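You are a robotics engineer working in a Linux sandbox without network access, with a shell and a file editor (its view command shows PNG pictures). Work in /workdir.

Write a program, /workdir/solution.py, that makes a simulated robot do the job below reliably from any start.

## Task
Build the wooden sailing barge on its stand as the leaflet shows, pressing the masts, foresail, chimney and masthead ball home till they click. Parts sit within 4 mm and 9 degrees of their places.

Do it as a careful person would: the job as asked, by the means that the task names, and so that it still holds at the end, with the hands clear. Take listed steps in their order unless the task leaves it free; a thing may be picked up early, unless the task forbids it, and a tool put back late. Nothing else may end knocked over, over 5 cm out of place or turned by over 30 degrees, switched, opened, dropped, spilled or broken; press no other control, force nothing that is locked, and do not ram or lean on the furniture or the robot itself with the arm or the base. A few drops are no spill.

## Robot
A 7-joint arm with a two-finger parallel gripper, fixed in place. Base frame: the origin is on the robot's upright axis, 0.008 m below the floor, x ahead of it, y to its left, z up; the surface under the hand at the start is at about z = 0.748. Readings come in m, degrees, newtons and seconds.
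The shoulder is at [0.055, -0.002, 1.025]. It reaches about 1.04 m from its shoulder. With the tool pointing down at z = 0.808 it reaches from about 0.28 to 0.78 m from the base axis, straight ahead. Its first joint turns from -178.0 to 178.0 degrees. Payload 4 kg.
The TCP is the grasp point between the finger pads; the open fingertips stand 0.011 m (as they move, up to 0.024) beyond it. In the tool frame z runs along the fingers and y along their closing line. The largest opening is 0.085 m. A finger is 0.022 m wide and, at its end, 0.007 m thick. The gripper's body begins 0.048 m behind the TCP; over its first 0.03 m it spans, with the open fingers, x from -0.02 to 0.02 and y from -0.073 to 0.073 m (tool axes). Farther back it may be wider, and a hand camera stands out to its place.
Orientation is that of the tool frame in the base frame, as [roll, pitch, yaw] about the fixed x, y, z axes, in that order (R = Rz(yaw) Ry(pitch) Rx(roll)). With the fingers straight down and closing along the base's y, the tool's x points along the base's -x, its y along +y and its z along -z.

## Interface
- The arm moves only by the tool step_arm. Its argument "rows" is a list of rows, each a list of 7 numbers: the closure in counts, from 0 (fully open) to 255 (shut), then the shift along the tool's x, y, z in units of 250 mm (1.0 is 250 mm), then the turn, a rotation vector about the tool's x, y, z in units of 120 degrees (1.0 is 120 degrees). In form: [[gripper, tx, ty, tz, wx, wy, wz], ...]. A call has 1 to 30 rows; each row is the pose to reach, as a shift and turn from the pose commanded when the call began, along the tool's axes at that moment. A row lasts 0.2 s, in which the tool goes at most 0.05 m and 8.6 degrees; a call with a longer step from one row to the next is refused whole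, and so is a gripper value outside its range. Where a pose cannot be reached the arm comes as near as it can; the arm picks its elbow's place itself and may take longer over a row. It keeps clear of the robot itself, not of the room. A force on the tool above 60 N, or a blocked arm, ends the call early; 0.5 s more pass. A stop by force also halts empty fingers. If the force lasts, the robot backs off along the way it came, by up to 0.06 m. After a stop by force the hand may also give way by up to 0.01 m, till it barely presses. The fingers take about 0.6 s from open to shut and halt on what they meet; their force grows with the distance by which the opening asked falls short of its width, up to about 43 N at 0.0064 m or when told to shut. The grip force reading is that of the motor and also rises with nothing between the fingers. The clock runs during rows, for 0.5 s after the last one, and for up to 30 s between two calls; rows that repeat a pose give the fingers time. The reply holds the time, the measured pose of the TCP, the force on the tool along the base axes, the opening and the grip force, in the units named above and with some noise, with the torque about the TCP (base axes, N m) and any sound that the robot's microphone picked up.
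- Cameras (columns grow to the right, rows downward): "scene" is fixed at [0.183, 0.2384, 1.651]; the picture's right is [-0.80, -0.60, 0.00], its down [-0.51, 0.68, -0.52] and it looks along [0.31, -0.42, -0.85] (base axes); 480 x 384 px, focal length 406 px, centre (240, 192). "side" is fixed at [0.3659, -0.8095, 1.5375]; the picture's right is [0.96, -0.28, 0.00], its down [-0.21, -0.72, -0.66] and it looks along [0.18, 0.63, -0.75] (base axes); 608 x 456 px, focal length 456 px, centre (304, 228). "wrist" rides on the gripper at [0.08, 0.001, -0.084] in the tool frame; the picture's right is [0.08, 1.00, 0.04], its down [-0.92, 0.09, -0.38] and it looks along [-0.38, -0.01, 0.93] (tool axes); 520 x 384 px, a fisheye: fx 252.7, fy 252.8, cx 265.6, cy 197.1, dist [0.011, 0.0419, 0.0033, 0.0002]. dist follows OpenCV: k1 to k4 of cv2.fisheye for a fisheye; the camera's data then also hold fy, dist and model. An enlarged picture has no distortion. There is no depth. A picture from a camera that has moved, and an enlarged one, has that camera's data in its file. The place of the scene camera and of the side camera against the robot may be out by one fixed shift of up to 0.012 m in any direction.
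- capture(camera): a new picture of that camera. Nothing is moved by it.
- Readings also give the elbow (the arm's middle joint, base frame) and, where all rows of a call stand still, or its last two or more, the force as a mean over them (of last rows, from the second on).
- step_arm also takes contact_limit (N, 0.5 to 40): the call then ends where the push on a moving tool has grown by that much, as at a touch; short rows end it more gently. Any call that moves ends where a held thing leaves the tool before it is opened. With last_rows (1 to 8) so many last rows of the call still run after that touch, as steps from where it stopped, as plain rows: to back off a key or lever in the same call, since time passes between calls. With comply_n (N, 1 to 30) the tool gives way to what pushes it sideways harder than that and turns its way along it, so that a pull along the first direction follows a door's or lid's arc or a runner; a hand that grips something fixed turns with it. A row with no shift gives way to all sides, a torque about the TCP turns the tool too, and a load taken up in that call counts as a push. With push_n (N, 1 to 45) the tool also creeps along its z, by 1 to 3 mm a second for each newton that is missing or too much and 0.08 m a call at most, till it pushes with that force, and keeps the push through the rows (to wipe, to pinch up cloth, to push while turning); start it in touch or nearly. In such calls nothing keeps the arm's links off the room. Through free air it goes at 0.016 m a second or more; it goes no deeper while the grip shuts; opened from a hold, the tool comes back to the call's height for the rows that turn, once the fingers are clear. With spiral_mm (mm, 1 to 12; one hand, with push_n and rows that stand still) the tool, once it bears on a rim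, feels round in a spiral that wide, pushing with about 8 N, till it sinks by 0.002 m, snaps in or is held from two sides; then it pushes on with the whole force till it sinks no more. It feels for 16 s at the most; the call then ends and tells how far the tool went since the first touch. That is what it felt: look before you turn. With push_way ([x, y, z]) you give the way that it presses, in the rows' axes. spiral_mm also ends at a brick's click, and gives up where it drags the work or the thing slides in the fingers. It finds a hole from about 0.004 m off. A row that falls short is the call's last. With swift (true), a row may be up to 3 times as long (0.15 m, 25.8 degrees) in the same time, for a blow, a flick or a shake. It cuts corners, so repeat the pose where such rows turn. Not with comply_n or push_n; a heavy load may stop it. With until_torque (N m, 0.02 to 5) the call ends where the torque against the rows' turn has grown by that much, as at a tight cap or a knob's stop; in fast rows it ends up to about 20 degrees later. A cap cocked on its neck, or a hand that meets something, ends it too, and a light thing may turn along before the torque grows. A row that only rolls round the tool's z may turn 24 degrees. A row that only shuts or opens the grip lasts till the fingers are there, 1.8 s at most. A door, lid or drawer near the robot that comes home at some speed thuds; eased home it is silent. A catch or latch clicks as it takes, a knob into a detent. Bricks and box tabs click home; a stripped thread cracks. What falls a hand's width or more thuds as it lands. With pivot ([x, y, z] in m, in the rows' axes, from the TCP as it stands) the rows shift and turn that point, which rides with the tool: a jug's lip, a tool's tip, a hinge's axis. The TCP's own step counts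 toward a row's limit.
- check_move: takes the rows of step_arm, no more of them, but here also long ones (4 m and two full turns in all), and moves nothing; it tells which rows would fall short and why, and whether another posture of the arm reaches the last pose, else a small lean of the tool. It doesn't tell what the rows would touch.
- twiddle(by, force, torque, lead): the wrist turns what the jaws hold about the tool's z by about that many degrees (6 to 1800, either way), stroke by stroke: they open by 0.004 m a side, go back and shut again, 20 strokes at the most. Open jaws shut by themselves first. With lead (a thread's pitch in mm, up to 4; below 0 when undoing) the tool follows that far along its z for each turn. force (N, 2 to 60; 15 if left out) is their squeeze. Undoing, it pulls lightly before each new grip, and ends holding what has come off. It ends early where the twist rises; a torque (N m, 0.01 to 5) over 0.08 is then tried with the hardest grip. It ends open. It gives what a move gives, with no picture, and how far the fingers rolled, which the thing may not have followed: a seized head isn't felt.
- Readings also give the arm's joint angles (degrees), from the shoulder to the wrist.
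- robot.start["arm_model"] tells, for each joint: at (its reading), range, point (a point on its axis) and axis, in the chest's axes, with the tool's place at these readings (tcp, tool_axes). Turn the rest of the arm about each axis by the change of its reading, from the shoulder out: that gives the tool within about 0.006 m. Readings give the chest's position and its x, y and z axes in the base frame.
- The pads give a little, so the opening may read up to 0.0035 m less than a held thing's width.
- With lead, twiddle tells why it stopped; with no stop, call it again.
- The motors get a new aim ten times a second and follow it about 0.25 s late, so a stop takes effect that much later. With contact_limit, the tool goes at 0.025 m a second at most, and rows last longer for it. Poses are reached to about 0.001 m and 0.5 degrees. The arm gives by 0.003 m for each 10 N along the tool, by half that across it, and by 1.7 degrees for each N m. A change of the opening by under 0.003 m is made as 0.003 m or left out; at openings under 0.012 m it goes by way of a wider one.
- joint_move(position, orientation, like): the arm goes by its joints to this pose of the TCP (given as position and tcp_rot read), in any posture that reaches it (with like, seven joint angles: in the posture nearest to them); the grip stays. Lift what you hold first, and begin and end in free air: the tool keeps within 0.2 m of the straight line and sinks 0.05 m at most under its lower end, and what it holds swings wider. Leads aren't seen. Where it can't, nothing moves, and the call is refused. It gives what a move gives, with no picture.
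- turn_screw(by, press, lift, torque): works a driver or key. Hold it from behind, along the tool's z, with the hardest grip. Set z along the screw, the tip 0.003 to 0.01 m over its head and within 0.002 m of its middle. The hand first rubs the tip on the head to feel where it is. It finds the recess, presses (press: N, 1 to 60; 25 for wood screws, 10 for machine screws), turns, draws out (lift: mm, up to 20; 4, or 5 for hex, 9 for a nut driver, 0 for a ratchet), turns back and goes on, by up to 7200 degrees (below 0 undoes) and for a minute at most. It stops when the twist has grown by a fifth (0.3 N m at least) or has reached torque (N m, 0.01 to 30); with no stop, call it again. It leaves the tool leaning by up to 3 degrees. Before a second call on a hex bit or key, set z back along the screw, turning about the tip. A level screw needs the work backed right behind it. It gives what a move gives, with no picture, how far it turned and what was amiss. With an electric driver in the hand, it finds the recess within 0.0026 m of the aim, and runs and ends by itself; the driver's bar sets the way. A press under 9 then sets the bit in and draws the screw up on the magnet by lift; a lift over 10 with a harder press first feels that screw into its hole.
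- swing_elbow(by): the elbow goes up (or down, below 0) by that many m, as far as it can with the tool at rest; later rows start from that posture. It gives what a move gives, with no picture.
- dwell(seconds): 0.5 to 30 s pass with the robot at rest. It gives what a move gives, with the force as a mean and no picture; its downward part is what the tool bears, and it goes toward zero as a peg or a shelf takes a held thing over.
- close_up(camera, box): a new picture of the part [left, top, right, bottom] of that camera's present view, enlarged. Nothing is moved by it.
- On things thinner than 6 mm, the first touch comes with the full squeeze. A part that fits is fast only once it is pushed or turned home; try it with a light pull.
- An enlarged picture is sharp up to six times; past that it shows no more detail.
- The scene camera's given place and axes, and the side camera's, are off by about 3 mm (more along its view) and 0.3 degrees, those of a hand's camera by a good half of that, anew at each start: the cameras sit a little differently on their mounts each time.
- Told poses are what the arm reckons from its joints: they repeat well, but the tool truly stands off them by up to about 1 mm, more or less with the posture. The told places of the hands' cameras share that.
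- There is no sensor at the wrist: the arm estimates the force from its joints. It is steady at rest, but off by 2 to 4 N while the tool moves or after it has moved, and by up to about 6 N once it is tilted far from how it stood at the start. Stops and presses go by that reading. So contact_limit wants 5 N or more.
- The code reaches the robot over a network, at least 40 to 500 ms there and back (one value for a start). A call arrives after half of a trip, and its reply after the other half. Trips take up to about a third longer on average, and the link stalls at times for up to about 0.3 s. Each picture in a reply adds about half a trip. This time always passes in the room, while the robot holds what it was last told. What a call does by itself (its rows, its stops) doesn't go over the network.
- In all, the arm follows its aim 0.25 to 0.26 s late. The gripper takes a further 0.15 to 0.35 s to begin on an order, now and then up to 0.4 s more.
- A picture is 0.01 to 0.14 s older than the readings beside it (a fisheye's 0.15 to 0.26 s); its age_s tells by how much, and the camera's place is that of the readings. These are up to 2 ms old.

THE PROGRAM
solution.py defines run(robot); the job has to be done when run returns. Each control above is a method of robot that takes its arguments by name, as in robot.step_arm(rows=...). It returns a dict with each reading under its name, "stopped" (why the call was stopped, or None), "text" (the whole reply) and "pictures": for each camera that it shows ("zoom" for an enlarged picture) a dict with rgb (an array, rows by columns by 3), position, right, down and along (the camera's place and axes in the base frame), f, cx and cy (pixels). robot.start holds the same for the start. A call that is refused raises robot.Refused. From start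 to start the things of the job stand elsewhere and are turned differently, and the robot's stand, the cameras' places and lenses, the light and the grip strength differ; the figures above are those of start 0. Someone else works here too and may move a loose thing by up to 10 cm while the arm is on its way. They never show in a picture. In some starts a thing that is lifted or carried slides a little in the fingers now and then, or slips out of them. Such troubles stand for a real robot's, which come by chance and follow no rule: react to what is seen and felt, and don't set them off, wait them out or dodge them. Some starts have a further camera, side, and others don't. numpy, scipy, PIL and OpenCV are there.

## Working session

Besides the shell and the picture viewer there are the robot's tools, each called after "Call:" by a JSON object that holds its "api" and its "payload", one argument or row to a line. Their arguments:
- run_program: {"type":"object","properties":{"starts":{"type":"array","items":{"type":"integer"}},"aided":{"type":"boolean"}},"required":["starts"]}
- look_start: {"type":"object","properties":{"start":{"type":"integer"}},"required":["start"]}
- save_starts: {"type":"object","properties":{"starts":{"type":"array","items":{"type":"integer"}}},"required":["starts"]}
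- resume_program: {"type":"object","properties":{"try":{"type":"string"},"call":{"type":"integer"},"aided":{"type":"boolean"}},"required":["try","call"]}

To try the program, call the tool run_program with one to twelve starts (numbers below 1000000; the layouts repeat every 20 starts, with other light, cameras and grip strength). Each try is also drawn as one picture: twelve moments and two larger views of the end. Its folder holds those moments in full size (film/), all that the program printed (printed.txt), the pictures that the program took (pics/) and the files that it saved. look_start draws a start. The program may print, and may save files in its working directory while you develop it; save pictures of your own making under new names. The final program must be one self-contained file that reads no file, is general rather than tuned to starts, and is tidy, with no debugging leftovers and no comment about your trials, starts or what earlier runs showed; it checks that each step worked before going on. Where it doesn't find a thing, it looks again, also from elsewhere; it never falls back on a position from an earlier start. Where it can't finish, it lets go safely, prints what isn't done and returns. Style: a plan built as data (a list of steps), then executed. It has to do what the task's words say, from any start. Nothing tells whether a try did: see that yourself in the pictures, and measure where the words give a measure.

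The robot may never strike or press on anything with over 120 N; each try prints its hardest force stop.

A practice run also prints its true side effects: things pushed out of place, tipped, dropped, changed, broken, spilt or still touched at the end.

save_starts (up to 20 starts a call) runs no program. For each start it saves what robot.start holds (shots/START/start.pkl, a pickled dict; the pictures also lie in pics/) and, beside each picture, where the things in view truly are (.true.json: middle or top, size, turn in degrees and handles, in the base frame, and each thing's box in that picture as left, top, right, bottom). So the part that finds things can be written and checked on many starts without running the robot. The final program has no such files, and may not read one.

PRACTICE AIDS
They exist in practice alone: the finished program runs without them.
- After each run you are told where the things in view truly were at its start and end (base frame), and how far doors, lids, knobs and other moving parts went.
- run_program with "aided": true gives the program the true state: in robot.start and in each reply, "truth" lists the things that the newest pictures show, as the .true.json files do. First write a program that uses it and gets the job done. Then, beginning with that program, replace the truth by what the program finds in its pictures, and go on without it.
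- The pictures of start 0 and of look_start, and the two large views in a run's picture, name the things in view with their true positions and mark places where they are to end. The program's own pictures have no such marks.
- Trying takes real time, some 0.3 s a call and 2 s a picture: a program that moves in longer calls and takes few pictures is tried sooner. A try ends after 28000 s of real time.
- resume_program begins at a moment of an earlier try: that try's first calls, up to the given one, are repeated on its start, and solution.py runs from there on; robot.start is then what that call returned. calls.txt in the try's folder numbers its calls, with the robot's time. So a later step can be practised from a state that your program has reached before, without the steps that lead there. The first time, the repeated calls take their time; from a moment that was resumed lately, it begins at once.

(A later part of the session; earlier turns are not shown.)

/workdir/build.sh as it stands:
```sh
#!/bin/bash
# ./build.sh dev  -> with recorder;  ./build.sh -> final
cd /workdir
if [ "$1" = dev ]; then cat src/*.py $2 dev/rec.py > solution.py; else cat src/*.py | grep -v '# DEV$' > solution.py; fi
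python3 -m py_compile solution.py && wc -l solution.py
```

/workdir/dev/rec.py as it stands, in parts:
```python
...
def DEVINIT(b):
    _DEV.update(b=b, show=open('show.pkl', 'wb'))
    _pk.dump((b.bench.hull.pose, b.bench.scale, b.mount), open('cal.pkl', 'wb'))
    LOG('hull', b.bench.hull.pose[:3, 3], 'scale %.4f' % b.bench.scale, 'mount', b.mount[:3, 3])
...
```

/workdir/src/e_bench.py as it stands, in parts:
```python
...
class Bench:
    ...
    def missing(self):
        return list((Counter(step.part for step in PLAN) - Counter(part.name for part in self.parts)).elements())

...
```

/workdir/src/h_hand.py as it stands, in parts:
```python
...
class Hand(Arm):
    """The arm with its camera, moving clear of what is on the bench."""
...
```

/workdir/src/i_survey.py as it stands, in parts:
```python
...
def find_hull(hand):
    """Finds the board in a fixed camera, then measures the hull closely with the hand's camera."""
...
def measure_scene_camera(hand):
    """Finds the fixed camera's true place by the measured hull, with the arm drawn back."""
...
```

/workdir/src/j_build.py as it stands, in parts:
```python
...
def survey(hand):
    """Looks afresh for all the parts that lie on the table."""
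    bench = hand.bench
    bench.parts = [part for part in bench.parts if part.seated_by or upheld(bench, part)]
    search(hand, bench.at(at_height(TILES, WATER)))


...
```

```bash
cd /workdir && cat src/i_survey.py src/e_bench.py; cat dev/rec.py; cat dev/x_survey.py
```

```text
# ---------------------------------------------------------------- finding the hull

# Place along the hull, line of sight in the hull's axes, and spin of the hand.
HULL_VIEWS = [(90, (0.6, 0.3, -1), 90), (-90, (-0.3, 0.3, -1), 90), (0, (0, 0.8, -1), 0), (30, (0, 0, -1), 0),
              (-90, (-0.6, 0.3, -1), -90), (90, (0.3, 0.3, -1), -90)]


def find_hull(hand):
    """Finds the board in a fixed camera, then measures the hull closely with the hand's camera."""
    hand.jump(hand.from_polar(np.r_[hand.polar(hand.aim)[:3], 0, 0, 0])[0])
    level = hand.shoulder[2] - 275
    cameras = [name for name in ("scene", "side") if name in hand.robot.start["pictures"]]
    for bearing, camera in itertools.product((None, 70, -70), cameras):
        if bearing is not None:
            hand.jump(hand.from_polar([bearing, 350, level + 330, 0, 0, 0])[0])
        score, T = find_board(View(hand.robot.capture(camera=camera)["pictures"][camera], np.eye(4)), level)
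        if score < 0.25:
            continue
        hand.bench = Bench(shifted(T, 20 * Z), 1.0)
        views = [hand.look(T[:3, 3], 190, 380, spin=0)]
        support, T = place_level(hand.bench.hull.shape, T, views[0], range(-30, 31, 10))
        if support > 0.45:
            break
    else:
        raise Trouble("the hull is not to be seen")
    hand.bench, scale = Bench(T, 1.0), 1.0
    hand.bench.expect_masts()
    for x, sight, spin in HULL_VIEWS:
        views.append(hand.look(apply(T, (x, 0, 0)), 85, 230, T[:3, :3] @ sight, spin))
        if len(views) in (2, len(HULL_VIEWS) + 1):
            T, scale, hand.mount = measure_hull(views, T, scale, hand.mount)
    hand.bench = Bench(T, scale)
    hand.bench.expect_masts()


def measure_scene_camera(hand):
    """Finds the fixed camera's true place by the measured hull, with the arm drawn back."""
    hull = hand.bench.hull
    hand.travel(hand.rest())
    picture = hand.close_up("scene", camera_pose(hand.robot.start["pictures"]["scene"]), hull.pose[:3, 3], 190)
    view = View(picture, np.eye(4))
    _, T = place_level(hull.shape, hull.pose, view)
    T = fit_pose(hull.shape, T, [view], trust(8, 0.3), anchor=hull.pose, most=1500)
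    LOG('scene camera', edge_support(hull.shape, T, [view]), T[:3, 3] - hull.pose[:3, 3], turn_vector((hull.pose @ inverse(T))[:3, :3]))  # DEV
    if edge_support(hull.shape, T, [view]) > LIKELY:
        hand.scene_mount = hull.pose @ inverse(T)


def find_boat_again(hand):
    """The board lies loose on the table and the boat on the board: finds both, and returns a view of the boat."""
    bench = hand.bench
    hull, board, blockers = bench.hull, bench.board, bench.blockers(bench.hull, bench.board)
    wide = hand.look(hull.pose[:3, 3], 370, 380, spin=0)
    support, T = place_level(board.shape, board.pose, wide, blockers=bench.blockers(board))
    LOG('refind board', support, (inverse(board.pose) @ T)[:3, 3], apart(T, board.pose)[1])  # DEV
    if support > LIKELY and np.greater(apart(T, board.pose), (4, 1)).any():
        board.pose = T
    whole = hand.zoom(hull.pose[:3, 3], 220)
    _, T = place_level(hull.shape, hull.pose, whole, blockers=blockers)
    views = [hand.look(apply(T, (x, 0, 0)), 80, 260, T[:3, :3] @ (0, 0.4, -1), 0) for x in (-110, 110)]
    blockers = [(shape, T @ inverse(hull.pose) @ at) for shape, at in blockers]
    T = fit_pose(hull.shape, T, views, trust((9, 9, 0.03), (0.03, 0.03, 3)), most=1500, blockers=blockers)
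    LOG('refind hull', edge_support(hull.shape, T, views, blockers), (inverse(hull.pose) @ T)[:3, 3], apart(T, hull.pose)[1])  # DEV
    if edge_support(hull.shape, T, views, blockers) < LIKELY:
        raise Trouble("the hull is not where it was")
    motion = T @ inverse(hull.pose)
    for thing in bench.boat():
        thing.pose = motion @ thing.pose
    return whole


def is_amiss(bench, part, views):
    """Whether pictures show the place where a part was seated, but not the part.

    One that has clicked is fast, and one that bears loose parts is in its place as long as they are.
    """
    borne = [other.seated_by for other in bench.boat()[1:] if other.seated_by.host == part.name]
    if part.seated_by.clicks or not all(step.clicks for step in borne):
        return False
    shape, blockers = part.shape, bench.blockers(part, bench.board)

    def is_open(view):
        dots = shape.dots[shape.visible_dots(apply(inverse(part.pose), view.eye))]
        return in_sight(apply(part.pose, dots), view, blockers).mean() > 0.4

    views = list(filter(is_open, views))
    fits = [fit_pose(shape, part.pose, views, trust(reach / 2, 2), (reach, 1.2, 0.6), blockers=blockers) for reach in (1.5, 4)]
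    if views: LOG('amiss?', part.name, len(views), *['%.2f/%.2f/%.1f' % (edge_support(shape, T, views, blockers), colour_support(shape, T, views, blockers), apart(T, part.pose)[0]) for T in fits])  # DEV
    return bool(views) and all(apart(T, part.pose)[0] > 5 or agreement(shape, T, views, blockers) < 0.38 for T in fits)


def look_over(hand):
    """Finds the boat again and sees whether its parts are still on their seats; those that are not are due again."""
    bench = hand.bench
    whole = find_boat_again(hand)
    if bench.missing():
        return
    for part in sorted(bench.boat()[1:], key=lambda part: -part.pose[2, 3]):
        if is_amiss(bench, part, [whole]):
            sights = [bench.hull.pose[:3, :3] @ (0, slope, -1) for slope in (0.2, 0.8)]
            if is_amiss(bench, part, [hand.look(part.middle(), 70, 230, sight) for sight in sights]):
                LOG('GONE', part.name); print('GONE', part.name)  # DEV
                bench.forget(part)


# ---------------------------------------------------------------- what stands on the table

class Thing:
    def __init__(self, name, shape, T, score=0.0):
        self.name, self.shape, self.pose, self.score = name, shape, T, score
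        self.seated_by = None

    def middle(self):
        return apply(self.pose, self.shape.middle)

    def cloud(self):
        return apply(self.pose, self.shape.cloud)


def gap(frame, boxes, points, limit=15.0):
    """The least distance from boxes, given in a frame, to a cloud of points; negative where they cut in."""
    local = apply(inverse(frame), points)
    local = local[((local > boxes[..., 0].min(0) - limit) & (local < boxes[..., 1].max(0) + limit)).all(1)]
    beyond = np.maximum(boxes[:, None, :, 0] - local, local - boxes[:, None, :, 1])
    worst = beyond.max(2)
    near = worst < limit
    return (np.linalg.norm(np.maximum(beyond[near], 0), axis=1) + np.minimum(worst[near], 0)).min(initial=limit)


class Bench:
    """The hull with its board, and the parts whose places are known."""

    def __init__(self, T, scale):
        self.scale = scale
        self.hull = Thing("hull", Shape(hull_pieces(), scale), T)
        self.board = Thing("board", Shape(board_pieces(), scale, 3.0), T)
        self.shapes = {name: Shape(design.pieces, scale) for name, design in KIT.items()}
        self.parts = []
        self.holders = {name: T @ pose(np.multiply((x, y, WATER), scale)) for name, (x, y, _) in HOLDERS.items()}
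        self.last_loss = self.at((0, -130, WATER))
        self.table, self.water = self.at((0, 0, TABLE))[2], self.at((0, 0, WATER))[2]
        self.leaflet = self.at([(x, 140 + 0.3 * h, TABLE + h) for x in range(-230, 265, 12) for h in range(0, 305, 12)])

    def at(self, points):
        return apply(self.board.pose, np.multiply(points, self.scale))

    def local(self, points):
        return apply(inverse(self.board.pose), points) / self.scale

    def off_board(self, points):
        """How far points lie outside the board's outline; negative inside."""
        x, y, _ = np.moveaxis(self.local(points), -1, 0)
        return np.max([BOARD[0] - x, x - BOARD[1], BOARD[2] - y, y - BOARD[3]], 0)

    def in_bounds(self, points):
        """Whether points are over the board or the table close round it, on this side of the leaflet."""
        return (self.off_board(points) < 210) & (self.local(points)[..., 1] < 135)

    def height(self, points):
        """How high points are above the board or the table under them."""
        return points[..., 2] - np.where(self.off_board(points) < 0, self.water, self.table)

    def things(self, *without):
        return [thing for thing in [self.hull, self.board] + self.parts if thing not in without]

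    def blockers(self, *without):
        return [(thing.shape, thing.pose) for thing in self.things(*without)]

    def obstacles(self, *without):
        fixtures = [self.leaflet, apply(self.board.pose, self.board.shape.dots)]
        return np.concatenate(fixtures + [thing.cloud() for thing in self.things(self.board, *without)])

    def room(self, frame, boxes, points):
        return min(gap(frame, boxes, points), self.height(apply(frame, box_corners(boxes))).min())

    def expect_masts(self):
        """Till they have been seen, the masts are taken to stand in the board's holders."""
        self.parts += [Thing(name, self.shapes[name], T) for name, T in self.holders.items()]

    def loose(self, name):
        return [part for part in self.parts if part.name == name and not part.seated_by]

    def missing(self):
        return list((Counter(step.part for step in PLAN) - Counter(part.name for part in self.parts)).elements())

    def forget(self, part):
        self.parts.remove(part)
        self.last_loss = np.r_[part.middle()[:2], self.water]

    def boat(self):
        return [self.hull] + [part for part in self.parts if part.seated_by]

    def due(self):
        """The steps whose parts are not on their seats."""
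        return [step for step in PLAN if all(part.seated_by is not step for part in self.parts)]

    def host(self, step):
        return next((thing for thing in self.boat() if thing.name == step.host), None)

    def seat(self, step):
        """Where a step's part belongs: on its host, or where that host is going to be."""
        host = self.host(step)
        base = host.pose if host else self.seat(next(earlier for earlier in PLAN if earlier.part == step.host))
        return base @ pose(np.multiply(step.place, self.scale))

    def foreseen(self, step):
        """The bench as it will be when a step's turn has come."""
        later = copy.copy(self)
        built = [Thing(earlier.part, self.shapes[earlier.part], self.seat(earlier)) for earlier in PLAN[:PLAN.index(step)]]
        later.parts = built + [part for part in self.parts if all(part.name != other.name for other in built)]
        return later


def is_water(rgb):
    hue, saturation, _ = np.moveaxis(cv2.cvtColor(np.float32(rgb) / 255, cv2.COLOR_RGB2HSV), -1, 0)
    return (hue > 150) & (hue < 220) & (saturation > 0.15)


def find_board(view, level):
    """The rough pose of the hull, from the printed water round it, and how well that water shows."""
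    cell, count = 6.0, 75
    xs, ys = np.arange(-200, 1500, cell), np.arange(-1100, 1100, cell)
    ground = np.stack([*np.meshgrid(xs, ys), np.full((len(ys), len(xs)), level)], -1)
    pixels = view.project(ground)
    seen = np.float32(view.shows(pixels) * np.where(view.pick(is_water(view.smooth), pixels), 1, -0.5))
    patch = np.stack(np.meshgrid(*[np.arange(-count, count + 1) * cell] * 2), -1)
    best = (0.0, None)
    for yaw in range(0, 360, 2):
        x, y = np.moveaxis(patch @ turn(Z, yaw)[:2, :2], -1, 0)
        outside = np.max([BOARD[0] - x, x - BOARD[1], BOARD[2] - y, y - BOARD[3]], 0) + 10
        pattern = np.float32(np.select([(abs(x) < 150) & (abs(y) < 50), outside < 0, outside < 40], [-1, 1, -1]))
        _, score, _, (column, row) = cv2.minMaxLoc(cv2.matchTemplate(seen, pattern / abs(pattern).sum(), cv2.TM_CCORR))
        if score > best[0]:
            best = score, pose(ground[row + count, column + count] - WATER * Z, turn(Z, yaw))
    return best


def level_shifts(reach, stride):
    steps = np.arange(-reach, reach + 0.1, stride)
    return np.array(list(itertools.product(steps, steps, [0])))


def place_level(shape, T, view, rises=(0,), blockers=()):
    """Tries a large, level thing near a rough pose; returns how well its edges fit the picture, and where."""
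    chart, shifts = EdgeChart(view, 3.0 * view.zoom_at(T[:3, 3])), level_shifts(45, 3)
    trials = [best_shift([chart], shape, pose(T[:3, 3] + rise * Z, turn(Z, yaw) @ T[:3, :3]), shifts, 250)
              for yaw in range(-6, 7) for rise in rises]
    prior = trust((50, 50, 0.03 + np.ptp(rises)), (0.03, 0.03, 10))
    fits = [fit_pose(shape, T, [view], prior, (6, 3, 1.5), most=800, blockers=blockers)
            for _, T in foremost(trials, 4)]
    return max(((edge_support(shape, T, [view], blockers), T) for T in fits), key=lambda fit: fit[0])


def measure_hull(views, T, scale, mount):
    """Fits the hull's pose, the kit's size and the hand camera's true seat to pictures from several sides."""
    camera = apply(inverse(views[0].tool), views[0].told[:3, 3])
    spread = np.r_[[50] * 3, np.radians([0.03, 0.03, 10]), 0.04, [2.0] * 3, np.radians([0.2] * 3), [0.4] * 3 * len(views)]
    slips = np.zeros((len(views), 3))
    for reaches in ((8, 4, 2, 1), (3, 1.5, 0.8)):
        shape = Shape(hull_pieces(), scale)
        alone = [fit_pose(shape, T, [view], trust(10, 0.5), reaches, most=1500) for view in views]
        matches = [match_edges(shape, fit, view, 0.6, 2000) if edge_support(shape, fit, [view]) > 0.45 else None
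                   for fit, view in zip(alone, views)]
        size = scale
        for _ in range(3):
            known = np.r_[[0] * 6, scale - 1, apply(mount, camera) - camera, np.radians(turn_vector(mount[:3, :3])), slips.ravel()]
            matrix, pull = np.diag(spread ** -2.0), known / spread ** 2
            for k, (view, match) in enumerate(zip(views, matches)):
                if match is not None:
                    points, error, slope = edge_errors(shape, pose(T[:3, 3] + slips[k], T[:3, :3] * scale / size), view, match)
                    weight = edge_weights(match, match.miss, 1.5) * min(0.3, 100 / len(error))
                    lever, axes = points - T[:3, 3], view.tool[:3, :3]
                    rows = np.c_[slope, np.cross(lever, slope), (lever * slope).sum(1), -slope @ axes,
                                 -np.cross(points - view.eye, slope) @ axes, np.kron(np.eye(len(views))[k], slope)]
                    matrix += rows.T * weight @ rows
                    pull += rows.T @ (weight * error)
            step = -np.linalg.solve(matrix, pull)
            T = pose(T[:3, 3] + step[:3], cv2.Rodrigues(step[3:6])[0] @ T[:3, :3])
            scale *= 1 + step[6]
            mount = shifted(turned_about(mount, apply(mount, camera), cv2.Rodrigues(step[10:13])[0]), step[7:10])
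            slips += step[13:].reshape(-1, 3)
            for view in views:
                view.remount(mount)
    return T, scale, mount




# ---------------------------------------------------------------- DEV: recorder
import pickle as _pk, time as _time, traceback as _tb
_LOG = []
def LOG(*a):
    if not _LOG: _LOG.append(open('log.txt', 'w'))
    with np.printoptions(precision=2, suppress=True, linewidth=200):
        print(*[('%.2f' % x if isinstance(x, (float, np.floating)) else x) for x in a], file=_LOG[0], flush=True)
_TN = {'port leeboard': 'leeboard', 'starboard leeboard': 'leeboard', 'barrel': 'toy barrel', 'chimney': 'stove chimney'}
_DEV = {}
def TRUTH(p):
    t = _DEV.get('truth') or []
    t = t['things'] if isinstance(t, dict) else t
    c = [np.array(x['centre']) * 1000 for x in t if x['name'] == _TN.get(p.name, p.name)]
    return min((p.middle() - x for x in c), key=np.linalg.norm).round(1) if c else ''
def SHOW(tag, views, p):
    b = _DEV['b'].bench
    _pk.dump((tag, _DEV['rec'].n, [v.n for v in views], p.name, p.pose, p.score, [(q.name, q.pose, bool(q.seated_by)) for q in b.parts]), _DEV['show']); _DEV['show'].flush()
def DEVINIT(b):
    _DEV.update(b=b, show=open('show.pkl', 'wb'))
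    _pk.dump((b.bench.hull.pose, b.bench.scale, b.mount), open('cal.pkl', 'wb'))
    LOG('hull', b.bench.hull.pose[:3, 3], 'scale %.4f' % b.bench.scale, 'mount', b.mount[:3, 3])
_zoom = Hand.zoom
def _z(self, *a):
    v = _zoom(self, *a); v.n = _DEV['rec'].n; return v
Hand.zoom = _z
_watch = Hand.watch
def _w(self, *a):
    v = _watch(self, *a); v.n = _DEV['rec'].n
    with open('watch.pkl', 'ab') as f: _pk.dump((v.n, v.camera, cv2.imencode('.png', v.covered)[1], self.tool @ self.taken if self.held else None), f)
    return v
Hand.watch = _w
class Rec:
    def __init__(s, robot):
        s._r = robot; s.start = robot.start; s.Refused = robot.Refused; s.n = 0; _DEV['rec'] = s
        s.f = open('rec.pkl', 'wb'); s.dump('start', {}, robot.start)
    def dump(s, name, kw, r):
        r = dict(r)
        if 'pictures' in r:
            r['pictures'] = {k: dict(v, rgb=cv2.imencode('.png', np.asarray(v['rgb']), [cv2.IMWRITE_PNG_COMPRESSION, 1])[1]) for k, v in r['pictures'].items()}
        _pk.dump((name, kw, r), s.f); s.f.flush()
    def __getattr__(s, name):
        def call(**kw):
            try: r = getattr(s._r, name)(**kw)
            except s.Refused as e:
                LOG('REFUSED', name, e); raise
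            s.n += 1; s.dump(name, kw, r)
            if r.get('truth'): _DEV['truth'] = r['truth']
            extra = [l for l in r['text'].split('\n') if l.split(':')[0] not in ('t', 'position', 'tcp_rot', 'force', 'torque', 'opening', 'gripper_force', 'joint angles', 'elbow', 'chest position', 'chest axes', "joints allow a turn about the tool's z of")]
            if 'position' in r: LOG('  #%d' % s.n, name, len(kw.get('rows', ())), {k: v for k, v in kw.items() if k not in ('rows', 'like', 'position', 'orientation', 'push_way')} or '', 't', r['t'], np.array(r['position']) * 1000, 'F', r['force'], 'op %.1f' % (r['opening'] * 1000), 'j', [round(j) for j in r['joint angles']], *extra)
            else: LOG('  #%d' % s.n, name, kw.get('camera'))
            return r
        return call
_run = run
def run(robot):
    t = _time.time(); c = _time.process_time(); rec = Rec(robot)
    try: _run(rec)
    except Exception: print(_tb.format_exc()[-900:]); LOG(_tb.format_exc())
    print('calls', rec.n, 'real %.0f cpu %.0f' % (_time.time() - t, _time.process_time() - c))
def run(robot):
    hand = Hand(robot)
    find_hull(hand)
    b = hand.bench
    LOG(b.hull.pose, b.scale, hand.mount)
    views = []
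    for row, y in enumerate((70, -130, -330)):
        for x in (-380, -190, 0, 190, 380)[::1 if row % 2 else -1]:
            try: views.append(hand.look(b.at((x, y, TABLE)), 135, 360, spin=0))
            except Trouble as e: print(x, y, e)
    _pk.dump((b.hull.pose, b.scale, hand.mount), open('cal.pkl', 'wb'))
```

```bash
cd /workdir && grep -v '^  #' runs/042_start131/log.txt | grep -E 'search|STEP|TROUBLE|hull' | cut -c1-700 | head -20; echo; grep -v '^  #' runs/042_start130/log.txt | tail -30 | cut -c1-260
```

```text
hull [753.39 -98.84 804.98] scale 0.9978 mount [ 0.47 -0.36 -0.22]
search masthead  0.99 [ 152. -151.  -40.] 0 ; deck cabi 0.93 [-176. -219.  -37.] 11 ; rudder 0.93 [-306. -124.  -28.] 0 ; long hatc 0.90 [ -58. -290.  -44.] 0 ; lifebuoy 0.90 [  95. -150.  -44.] 0 ; barrel 0.90 [ 199. -115.  -38.] 0 ; windlass 0.89 [ 346. -219.  -49.] 0 ; topsail 0.89 [-196.   -1.  -36.] 5 ; short hat 0.87 [ -86. -154.  -35.] 0 ; barrel 0.87 [ -11. -119.  -38.] 0 ; barrel 0.83 [ -46. -103.  -38.] 0 ; starboard 0.83 [-272. -253.  -53.] 89 ; port leeb 0.78 [ 198. -189.  -41.] 21 ; barrel 0.76 [  62. -184.  -38.] 0 ; missing ['chimney']
STEP port leeboard
host hull [0.9  0.82 0.54] [-0.49  0.6  -0.  ] boat [-0.65 -0.44  0.  ]
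host hull [0.86 0.57 0.61] [-0.15 -0.44 -0.  ] boat [-0.22 -0.63  0.  ]
host hull [0.91 0.53 0.59] [ 0.15  0.08 -0.  ] boat [-0.29 -0.47  0.  ]
STEP starboard leeboard
host hull [0.83 0.54 0.57] [ 0.29 -0.04  0.  ] boat [-0.21 -0.18  0.  ]
host hull [0.87 0.57 0.58] [ 0.1  -0.27  0.  ] boat [ 0.06 -0.11  0.  ]
host hull [0.9  0.63 0.61] [0.1  0.17 0.  ] boat [-0.1   0.01  0.  ]
STEP rudder
host hull [0.88 0.69 0.38] [-0.37 -0.02  0.  ] boat [-0.12 -0.36  0.  ]
host hull [0.95 0.56 0.88] [-0.11 -0.28  0.  ] boat [ 0.15 -0.5   0.  ]
host hull [0.91 0.84 0.36] [-0.05  0.26  0.  ] boat [-0.12 -0.52  0.  ]
STEP windlass
host hull [0.97 0.9  0.9 ] [ 0.12 -0.41  0.  ] boat [ 0.3  -0.44  0.  ]
host hull [0.93 0.86 0.86] [-0.02 -0.17  0.  ] boat [ 0.47 -0.48  0.  ]
host hull [0.86 0.78 0.6 ] [0.07 0.58 0.  ] boat [-0.1  -0.35  0.  ]
STEP short hatch cover
host hull [0.9  0.6  0.57] [-0.15  0.14  0.  ] boat [-0.25 -0.49  0.  ]

line_up [ 1.04 -0.33 13.25] 0.95
host short hatch cover [0.65 0.29 0.47] [-0.37 -0.06 -0.  ] boat [-0.38 -0.45 -0.  ]
watch [ 0.55 -0.34  0.23]
hold lifebuoy [0.91, 0.72] [125, 69] 0.84 slid [-0.05 -0.01  0.04] turned [-0.04  0.05 -0.04] vs truth 
line_up [ 0.57 -0.68  0.87] 0.48
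insert lifebuoy off [ 0.17 -0.42  0.67]
host short hatch cover [0.78 0.32 0.48] [0.43 0.22 0.  ] boat [-0.64 -0.03 -0.  ]
inspect lifebuoy 1 0.93 [0.32 0.27 0.69] [-0.05  0.46 -0.84]
STEP chimney
recognise chimney 1 score 0.79 moved [-0.53 -0.91 -0.02] axis 0.2 up [ 1.   -0.    0.06] other 0.56 vs truth 
recognise chimney 2 score 0.70 moved [-0.63 -0.25  0.38] axis 0.7 up [ 0.96 -0.26  0.06] other 0.00 vs truth 
take chimney cost 2.81 width 15.80 opening 27.80 polar [ 21. 619. 769. -12.   1.  87.] put [ -4. 632. 839. -72. -19. -75.] axis [0. 1. 0.] tip [-3.  0. 16.]
watch [0. 0. 0.]
hold chimney [0.84, 0.15] [108, 60] 0.64 slid [ 0.05 -0.23  0.11] turned [-0.16 -1.43 -0.78] vs truth 
host deck cabin [0.38 0.14 0.8 ] [-1.01 -1.9  -0.  ] boat [ 1.4  -0.93  0.01]
amiss? windlass 1 0.29/0.64/0.5 0.33/0.68/1.7
refind board 0.70 [-0.16 -0.5  -0.  ] 0.01
TROUBLE chimney it slipped out of the fingers
search missing ['chimney']
search boat 110.00 chimney 0.30 [49.34  1.8  26.95] [ 0.92  0.03 -0.39]
search boat 0.00 chimney 0.39 [44.53 -1.6  23.27] [ 0.89 -0.15  0.44]
search boat -110.00 chimney 0.19 [-62.67 -14.02  15.8 ] [1.   0.01 0.05]
search missing ['chimney']
search boat 130.00 chimney 0.14 [111.32   5.52  27.8 ] [0.9  0.19 0.39]
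search boat 20.00 chimney 0.27 [45.8   1.61 19.92] [ 0.9  -0.03  0.42]
search boat -90.00 chimney 0.18 [-61.86 -12.65  19.81] [ 0.99  0.01 -0.15]
search missing ['chimney']
search boat 90.00 chimney 0.28 [50.    1.6  18.93] [ 0.96 -0.28 -0.08]
search boat -20.00 chimney 0.37 [37.11 -2.83 21.81] [1.   0.01 0.08]
search boat -130.00 chimney -0.03 [-86.16   1.17  31.14] [-0.16  0.06  0.99]
```

```bash
cd /workdir && cat src/h_hand.py; cat dev/lib.py; cat dev/resume.py; cat dev/replay.py
```

```text
# ---------------------------------------------------------------- getting about and looking

class Hand(Arm):
    """The arm with its camera, moving clear of what is on the bench."""

    def __init__(self, robot):
        super().__init__(robot)
        self.camera = inverse(self.tool) @ camera_pose(robot.start["pictures"]["wrist"])
        self.mount, self.scene_mount = np.eye(4), None
        self.bench = None
        self.held, self.hold, self.taken, self.width = None, None, None, 0.0

    def follow(self, poses, **options):
        """Also keeps track of the held part, and notices when it is gone."""
        arrived, part = super().follow(poses, **options), self.held
        if part:
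            part.pose = self.tool @ self.hold
            if self.opening < min(3.0, 0.35 * self.width):
                self.held = None
                self.bench.forget(part)
                raise Trouble("it slipped out of the fingers")
        return arrived

    def pinch(self):
        """The point between the fingers' ends."""
        return apply(self.tool, (0, 0, fingertip(self.width) - 6))

    def room(self, tool, points):
        room = self.bench.room(tool, self.boxes(self.opening), points)
        return min(room, self.bench.room(tool @ self.hold, self.held.shape.boxes, points)) if self.held else room

    def leg(self, a, b, stride=42.0):
        """Poses from one polar pose to another, close enough together for a row each."""
        step = b - a
        way = np.linalg.norm([np.radians(step[0]) * max(a[1], b[1]), step[1], step[2]])
        swing = abs(step[0]) + np.linalg.norm(step[3:]) * 1.1
        return self.from_polar(np.linspace(a, b, int(max(way, swing * 5.2) / stride) + 2))

    def route(self, goal):
        """A low path to the goal that stays in reach and clear of everything, or None."""
        points = self.bench.obstacles(self.held)
        ends = self.polar(self.aim), self.polar(goal)
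        needs = [self.room(T, points) - 0.7 for T in (self.aim, goal)]
        ways = sorted(itertools.product((0, 25, 55, 90, 140, 200, 270), (0, 25, 70, 180), (1, 0.5, 0)),
                      key=lambda way: way[0] + 0.7 * way[1] + 150 * (1 - way[2]))

        def passable(a, b, need):
            poses = self.leg(a, b, 14.0)
            stuck = np.isinf(self.strain(poses, SLACK + 2, self.cocked))
            return (not stuck[stuck.argmin() if a is ends[0] else 0:].any()
                    and all(self.room(T, points) > need for T in poses[1:]))

        for margin, (rise, draw_in, lean) in itertools.product((10.0, 4.0), ways):
            top = max(ends[0][2], ends[1][2]) + rise
            a, b = (np.r_[end[0], end[1] + np.clip(480 - end[1], -draw_in, draw_in), top, end[3:5] * lean, end[5]] for end in ends)
            if (passable(ends[0], a, min(margin, needs[0])) and passable(b, ends[1], min(margin, needs[1]))
                    and passable(a, b, margin if rise else min(margin, max(5.0, min(needs))))):
                return np.concatenate([self.leg(p, q)[1:] for p, q in ((ends[0], a), (a, b), (b, ends[1]))])
        return None

    def cock_wrist(self, goal, cocked):
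        """A hand that lies level, pointing outwards, needs the wrist cocked back; that is changed high over the boat."""
        if cocked and not self.cocked:
            self.travel(self.rest())
            self.jump(shifted(goal, (self.bench.table + 450 - goal[2, 3]) * Z), True)
        elif self.cocked and not cocked:
            self.move(shifted(self.aim, (self.bench.table + 450 - self.aim[2, 3]) * Z))
            self.jump(self.rest())

    def travel(self, goal):
        drooping, cocked = (self.strain(goal, SLACK, way) for way in (False, True))
        for _ in range(3):
            if apart(goal, self.aim)[1] > 15:
                self.cock_wrist(goal, bool(cocked + COCKING_COST < drooping))
            self.raise_elbow()
            path = self.route(goal)
            if path is None:
                break
            if self.follow(path):
                return
            struck = self.stopped or np.linalg.norm(self.force) > 10
            self.unwind()
            if struck:
                break
        raise Trouble("there is no clear way for the arm")

    def rest(self):
        """An easy pose high over the table, on the arm's present bearing."""
        bearing, *_, spin = self.polar(self.aim)
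        return self.from_polar([bearing, 400, self.bench.table + 300, 0, 0, np.clip(spin, -90, 90)])[0]

    def unwind(self):
        """Rises into free air and brings the elbow back up."""
        high = self.rest()
        self.cock_wrist(high, False)
        self.move(shifted(self.aim, np.clip(high[2, 3] - 20 - self.aim[2, 3], 0, 80) * Z))
        self.move(pose(high[:3, 3], self.aim[:3, :3]))
        self.jump(high)

    def close_up(self, camera, place, point, half):
        """An enlarged picture of a camera at a place, showing half mm to each side of a point."""
        lens, local = self.robot.start["pictures"][camera], apply(inverse(place), point)
        flat = (local[:2] + half * np.array([(-1, 0), (1, 0), (0, -1), (0, 1)])) / local[2]
        if camera == "wrist":
            flat = cv2.fisheye.distortPoints(flat[None], np.eye(3), np.array(lens["dist"], float))[0]
        pixels, size = flat * lens["f"] + (lens["cx"], lens["cy"]), np.array(np.shape(lens["rgb"])[1::-1])
        box = np.r_[pixels.min(0).clip(0, size - 30), pixels.max(0).clip(30, size)]
        return self.robot.close_up(camera=camera, box=box.tolist())["pictures"]["zoom"]

    def watch(self, point, half):
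        """An enlarged picture of the fixed camera, whose place is set right by the hull where that shows."""
        picture = self.close_up("scene", self.scene_mount @ camera_pose(self.robot.start["pictures"]["scene"]), point, half)
        view, hull = View(picture, np.eye(4), self.scene_mount), self.bench.hull
        joints = np.array([self.shoulder, self.elbow, apply(self.tool, -WRIST_TO_TCP * Z)])[:, None]
        joints = joints + box_corners(np.full((1, 3, 2), (-45, 45)))
        view.paint(view.covered, [*np.hstack([joints[:2], joints[1:]]), *apply(self.tool, box_corners(self.boxes(self.opening)))], 2)
        T = fit_pose(hull.shape, hull.pose, [view], trust(0.5, 0.01), (2.0, 1.0), most=1500,
                     blockers=self.bench.blockers(hull, self.bench.board))
        LOG('watch', T[:3, 3] - hull.pose[:3, 3])  # DEV
        view.remount(hull.pose @ inverse(T) @ self.scene_mount)
        return view

    def zoom(self, point, half, patience=3):
        """An enlarged picture of the hand's camera, taken with the arm at rest."""
        picture = self.close_up("wrist", self.tool @ self.camera, point, half)
        before, self.tool = self.tool, camera_pose(picture) @ inverse(self.camera)
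        if apart(before, self.tool)[0] > 0.6 and patience:
            return self.zoom(point, half, patience - 1)
        view = View(picture, self.tool, self.mount)
        view.paint(view.covered, apply(self.tool, box_corners(finger_boxes(self.opening))), 1 + view.f / 200)
        return view

    def look(self, point, half, distance, sight=-Z, spin=None):
        """Brings the camera to look at a point, as nearly along the wished line of sight as the arm allows."""
        self.cock_wrist(self.aim, False)
        bearing = self.polar(pose(point, DOWNWARD))[0]
        spin = self.polar(self.aim)[5] if spin is None else spin
        turns = np.array(list(itertools.product([bearing], [0], [0], (-25, 0, 25), range(-60, 21, 10), spin + np.arange(-120, 121, 30))))
        options = []
        for slant, farther in itertools.product((-5, 10, 20), (0, 70, 160)):
            tools = self.from_polar(turns)
            ray = turn(Y, -slant) @ Z
            tools[:, :3, 3] = point - tools[:, :3, :3] @ (self.camera[:3, 3] + (distance + farther) * ray)
            costs = self.strain(tools) + angle(tools[:, :3, :3] @ ray, sight) / 15 + abs(turns[:, 5] - spin) / 90
            options += zip(costs + farther / 50 + (slant < 0), tools)
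        points = self.bench.obstacles(self.held)
        for cost, tool in sorted(options, key=lambda option: option[0])[:600]:
            if np.isfinite(cost) and self.room(tool, points) > 12 and self.route(tool) is not None:
                self.travel(tool)
                return self.zoom(point, half)
        raise Trouble("the camera cannot get there")


import glob,pickle,json,sys,os,time
os.environ['OPENBLAS_NUM_THREADS']='1'
for _f in sorted(glob.glob('/workdir/src/*.py')): exec(compile(open(_f).read(),_f,'exec'))
sys.path.insert(0,'/workdir/dev')
from mont import mont
np.set_printoptions(precision=2,suppress=True,linewidth=200)
def draw(shape,T,v,im=None,col=(255,0,255),most=900,r=10):
    im=v.rgb.copy() if im is None else im
    i=shape.visible_dots(apply(inverse(T),v.eye),most)
    for u in v.project(apply(T,shape.dots[i])): cv2.circle(im,tuple(int(x) for x in np.rint(np.clip(u,-1e4,1e4)*16)),r,col,-1,cv2.LINE_AA,4)
    return im
def loadall(name):
    out=[]
    try:
        f=open(name,'rb')
        while True: out.append(pickle.load(f))
    except Exception: return out
WATCH={}
def loadrec(folder):
    WATCH.clear(); WATCH.update({w[0]:w[1:] for w in loadall(folder+'/watch.pkl')}); return loadall(folder+'/rec.pkl')
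def pic(p): return dict(p,rgb=cv2.imdecode(p['rgb'],1)) if p['rgb'].ndim<3 else p
def toolof(r): return pose(np.array(r['position'])*1000,Rotation.from_euler('xyz',r['tcp_rot'],degrees=True).as_matrix())
def recviews(rec,mount=np.eye(4),which=None):
    V={}; c0=inverse(toolof(rec[0][2]))@camera_pose(rec[0][2]['pictures']['wrist'])
    for n,(name,kw,r) in enumerate(rec):
        if 'position' in r: tool=toolof(r); op=r['opening']*1000
        if name=='close_up' and (which is None or n in which):
            if kw['camera']!='wrist':
                v=V[n]=View(pic(r['pictures']['zoom']),np.eye(4)); v.n=n; v.truth=r.get('truth')
                if n in WATCH: v.remount(WATCH[n][0]@inverse(v.told)); v.covered=cv2.imdecode(WATCH[n][1],0)
                continue
            tool=camera_pose(r['pictures']['zoom'])@inverse(c0); v=V[n]=View(pic(r['pictures']['zoom']),tool,mount); v.truth=r.get('truth'); v.n=n
            v.paint(v.covered,apply(tool,box_corners(finger_boxes(op))),1+v.f/200)
    return V
TN={'port leeboard':'leeboard','starboard leeboard':'leeboard','barrel':'toy barrel','chimney':'stove chimney'}
def things(t): return t['things'] if isinstance(t,dict) else (t or [])
def versus(p,truth):
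    c=[np.array(t['centre'])*1000 for t in truth if t['name']==TN.get(p.name,p.name)]
    return min((p.middle()-x for x in c),key=np.linalg.norm) if c else None
def crop(v,shape,T,size=240,half=None,text=''):
    c=apply(T,shape.middle); half=(half or shape.radius*1.3+5)*v.zoom_at(c); u=v.project(c); k=size/2/half
    M=np.array([[k,0,size/2-k*u[0]],[0,k,size/2-k*u[1]]]); im=cv2.warpAffine(v.rgb,M,(size,size),flags=cv2.INTER_CUBIC)
    i=shape.visible_dots(apply(inverse(T),v.eye),250)
    for q in v.project(apply(T,shape.dots[i])): cv2.circle(im,tuple(int(x) for x in np.rint((M[:,:2]@q+M[:,2])*16)),10,(255,0,255),-1,cv2.LINE_AA,4)
    cv2.putText(im,text,(2,14),0,.45,(0,0,0),3); cv2.putText(im,text,(2,14),0,.45,(255,255,255),1)
    return im
def LOG(*a): print(*[('%.2f'%x if isinstance(x,(float,np.floating)) else x) for x in a])
def SHOW(*a): pass
def TRUTH(p): return None
def fakehand(rec,b,m):
    st=dict(rec[0][2]); st['pictures']={k:pic(v) for k,v in st['pictures'].items()}
    h=Hand(type('R',(),dict(start=st))); h.bench=b; h.mount=m; return h
def state(run,call,tag=None):
    """hand, bench, part, record of the last SHOW at or before a call"""
    d='/workdir/runs/'+run; T,k,m=pickle.load(open(d+'/cal.pkl','rb')); b=Bench(T,k); rec=loadrec(d)
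    S=[s for s in loadall(d+'/show.pkl') if s[1]<=call and tag in(None,s[0])][-1]
    for n,P,seated in S[6]:
        t=Thing(n,b.shapes[n],P,1.); t.seated=seated; b.parts.append(t)
    for t in b.parts:
        if t.seated and t.name=='rudder': b.hull.pose=t.pose@pose(-np.multiply(PLAN[2].place,k))
    p=min((t for t in b.parts if t.name==S[3]),key=lambda t:apart(t.pose,S[4])[0]); p.before=p.pose; p.pose=S[4]
    h=fakehand(rec,b,m); r=[x[2] for x in rec[:S[1]+1] if 'position' in x[2]][-1]; h.note(r); h.aim=h.tool
    return h,b,p,S,rec
# resume.py run call closure < body  -> /tmp/extra.py : run(robot) with hand, bench, part of the last SHOW restored
exec(open('/workdir/dev/lib.py').read())
import base64,zlib,textwrap
h,b,p,S,rec=state(sys.argv[1],int(sys.argv[2]))
st=dict(rec[0][2]); st['pictures']={k:dict(pic(v),rgb=np.zeros_like(pic(v)['rgb'])) for k,v in st['pictures'].items()}
sm=None
if WATCH:
    n=min(WATCH); sm=WATCH[n][0]@inverse(camera_pose(rec[n][2]['pictures']['zoom']))
blob=base64.b64encode(zlib.compress(pickle.dumps((st,b.board.pose,b.hull.pose,b.scale,h.mount,sm,[(q.name,q.pose,q.seated) for q in b.parts],b.parts.index(p)))))
open('/tmp/extra.py','w').write('''

def run(robot):
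    import pickle,zlib,base64
    st,B,H,k,m,sm,parts,i=pickle.loads(zlib.decompress(base64.b64decode(%r)))
    now=robot.start; robot.start=st; hand=Hand(robot); hand.note(now); hand.aim=hand.tool; hand.closure=%s
    hand.mount,hand.scene_mount=m,sm; bench=hand.bench=Bench(B,k); bench.hull.pose=H
    for n,P,seated in parts:
        bench.parts.append(Thing(n,bench.shapes[n],P,1.))
        if seated: bench.parts[-1].seated_by=min((s for s in PLAN if s.part==n),key=lambda s:apart(bench.seat(s),P)[0])
    part=bench.parts[i]; step=[s for s in PLAN if s.part==part.name][0]; DEVINIT(hand)
'''%(blob,sys.argv[3])+textwrap.indent(sys.stdin.read(),'    '))
# replay.py run... : re-runs the first survey on its recorded pictures; prints weakest scores
exec(open('/workdir/dev/lib.py').read())
import re
def survey_views(run):
    d='/workdir/runs/'+run; T,k,m=pickle.load(open(d+'/cal.pkl','rb')); L=open(d+'/log.txt').read()
    a=int(re.findall(r'#(\d+)',L[:L.index('\nhull ')])[-1])+1; e=int(re.findall(r'#(\d+)',L[:L.index('\nsearch ')])[-1])
    f=open(d+'/rec.pkl','rb'); rec=[pickle.load(f) for _ in range(e+1)]
    V=recviews(rec,m,range(a,e+1)); groups=[]
    for n,v in V.items():
        if rec[n-1][0]!='close_up': groups.append([v])
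        elif abs(v.f-groups[-1][0].f)<3 and len(groups[-1])==1: groups[-1]=[v]
        else: groups[-1].append(v)
    b=Bench(T,k); b.expect_masts(); return b,groups
def replay(run):
    bench,groups=survey_views(run); names,known=bench.missing(),bench.things(); readings,views,found=[],[],[]
    for wide,*zooms in groups:
        for blob in find_blobs(bench,wide,known+[p for p in found if p.score>SURE]):
            if not zooms: continue
            view=min(zooms,key=lambda v:np.linalg.norm(v.project(blob.middle)-v.size/2))
            if np.linalg.norm(view.project(blob.middle)-view.size/2)>150: continue
            chart=EdgeChart(view,2.0*view.zoom_at(blob.middle))
            for close in find_blobs(bench,view,known):
                if np.linalg.norm(close.middle-blob.middle)<max(blob.radius,close.radius):
                    readings+=explain(bench,chart,close,sorted(set(names)),known,[view]+views)
        views.append(wide); found=choose_readings(readings,names)
        if sum(p.score>SURE for p in found)==len(names): break
    return bench,found,readings,names
if __name__=='__main__':
  for run in sys.argv[1:]:
    t=time.time(); b,found,readings,names=replay(run)
    false=[r for r in readings if all(overlap(r,p)<0.2 for p in found)]; w=max(false,key=lambda r:r.score) if false else None
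    print(run,'%ds'%(time.time()-t),len(found),'of',len(names),*['%s %.2f %s %d;'%(p.name[:9],p.score,b.local(p.middle()).round(),angle(p.pose[:3,2],Z)) for p in found[-2:]],'| false',w and ('%s %.2f %s'%(w.name[:9],w.score,b.local(w.middle()).round())),flush=True)
```

```bash
cd /workdir && cat > dev/x_first.py <<'E'


def run(robot):
    hand = Hand(robot)
    find_hull(hand)
    measure_scene_camera(hand)
    DEVINIT(hand)
    survey(hand)
    print('missing', hand.bench.missing(), 'weakest', ['%s %.2f' % (p.name, p.score) for p in sorted(hand.bench.parts, key=lambda p: p.score) if p.score][:2])
E
./build.sh dev dev/x_first.py; grep -n 'slipped' runs/042_start130/log.txt | head; grep -B14 -A3 'TROUBLE chimney it slipped' runs/042_start130/log.txt | cut -c1-220; df -h /workdir | tail -1
```

```text
2371 solution.py
630:TROUBLE chimney it slipped out of the fingers
  #398 step_arm 17  t 697.30 [680.6  82.  867.1] F [-1.9, 0.0, -1.0] op 15.7 j [49, 64, 49, 68, 4, 60, -17]
  #399 step_arm 16  t 701.20 [689.8 -46.  866.7] F [-2.6, 0.0, 0.9] op 15.7 j [51, 92, 80, 65, -9, 64, -95] mean force: [-2.14, -0.1, 0.84]
  #400 close_up wrist
host deck cabin [0.38 0.14 0.8 ] [-1.01 -1.9  -0.  ] boat [ 1.4  -0.93  0.01]
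  #401 close_up wrist
amiss? windlass 1 0.29/0.64/0.5 0.33/0.68/1.7
  #402 swing_elbow 0 {'by': 0.3} t 705.60 [690.3 -46.  867.6] F [-0.9, 0.2, 0.2] op 15.7 j [29, 71, 12, 63, 62, 82, -133] out of reach, approached as far as the arm can: row 1
  #403 step_arm 25  t 711.40 [ 626.5 -142.  1080.6] F [-1.6, -0.9, 1.8] op 15.7 j [-26, 33, -24, 59, 14, 81, -8] mean force: [-1.33, -0.42, 1.59]
  #404 close_up wrist
refind board 0.70 [-0.16 -0.5  -0.  ] 0.01
  #405 close_up wrist
  #406 step_arm 10  t 715.20 [607.  -39.8 946.9] F [-0.7, 1.3, -0.7] op 15.7 j [-22, 28, -25, 97, 20, 40, -17] mean force: [-0.3, 1.4, -1.37]
  #407 close_up wrist
  #408 step_arm 17  t 719.50 [ 592.7 -287.   927.7] F [-1.3, 2.4, 1.2] op 0.0 j [-78, 51, -60, 92, 19, 32, 64] mean force: [-0.19, 1.62, -0.49] heard: thud stopped in row 17: the held thing left the tool; the commanded p
TROUBLE chimney it slipped out of the fingers
  #409 swing_elbow 0 {'by': 0.3} t 722.60 [ 592.7 -286.9  927.4] F [-0.9, 1.4, -1.8] op 0.0 j [-58, 38, -20, 93, -38, 36, 109] out of reach, approached as far as the arm can: row 1
  #410 step_arm 14  t 726.10 [ 547.6 -265.5 1022.9] F [-0.1, -0.6, 0.6] op 0.0 j [-24, 27, 8, 76, -5, 67, 28] mean force: [0.03, -0.55, 0.54]
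  #411 close_up wrist
/dev/vda        252G  1.9G   80G   3% /
```

Call:
{"api": "run_program", "payload": {
  "starts": [131]
}}

```text
start 131: the program ran to its end; ended at 166 s after 71 calls; force stops 0; side effects: none; picture: runs/043_start131/film.png
truly, at the start (base frame, m): rudder middle [0.6, 0.193, 0.778], turned 29.0 degrees; leeboard middle [0.476, 0.147, 0.753], turned 159.0 degrees; leeboard middle [0.584, -0.313, 0.764], turned 18.0 degrees; deck cabin middle [0.519, 0.055, 0.769], turned 51.0 degrees; long hatch cover middle [0.459, -0.068, 0.762], turned -87.0 degrees; toy barrel middle [0.646, -0.063, 0.767], turned -130.0 degrees; toy barrel middle [0.658, -0.308, 0.767], turned 26.0 degrees; toy barrel middle [0.633, -0.099, 0.767], turned 32.0 degrees; toy barrel middle [0.576, -0.178, 0.767], turned 33.0 degrees; short hatch cover middle [0.591, -0.028, 0.77], turned 60.0 degrees; lifebuoy middle [0.613, -0.206, 0.761], turned 173.0 degrees; windlass middle [0.569, -0.463, 0.757], turned -162.0 degrees; topsail middle [0.732, 0.095, 0.77], turned 3.0 degrees; stove chimney middle [0.637, 0.098, 0.763], turned -173.0 degrees; small mast middle [0.802, 0.177, 0.807], turned -84.0 degrees; main mast middle [0.853, -0.339, 0.841], turned -84.0 degrees
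truly, at the end (base frame, m): rudder middle [0.6, 0.193, 0.778], turned 29.0 degrees; leeboard middle [0.476, 0.147, 0.753], turned 159.0 degrees; leeboard middle [0.584, -0.313, 0.764], turned 18.0 degrees; deck cabin middle [0.519, 0.055, 0.769], turned 51.0 degrees; long hatch cover middle [0.459, -0.068, 0.762], turned -87.0 degrees; toy barrel middle [0.646, -0.063, 0.767], turned -130.0 degrees; toy barrel middle [0.658, -0.308, 0.767], turned 26.0 degrees; toy barrel middle [0.633, -0.099, 0.767], turned 32.0 degrees; toy barrel middle [0.576, -0.178, 0.767], turned 33.0 degrees; short hatch cover middle [0.591, -0.028, 0.77], turned 60.0 degrees; lifebuoy middle [0.613, -0.206, 0.761], turned 173.0 degrees; windlass middle [0.569, -0.463, 0.757], turned -162.0 degrees; topsail middle [0.732, 0.095, 0.77], turned 3.0 degrees; stove chimney middle [0.637, 0.098, 0.763], turned -173.0 degrees; small mast middle [0.802, 0.177, 0.807], turned -84.0 degrees; main mast middle [0.853, -0.339, 0.841], turned -84.0 degrees
missing ['chimney'] weakest ['barrel 0.78', 'short hatch cover 0.80']
calls 71 real 224 cpu 67
```

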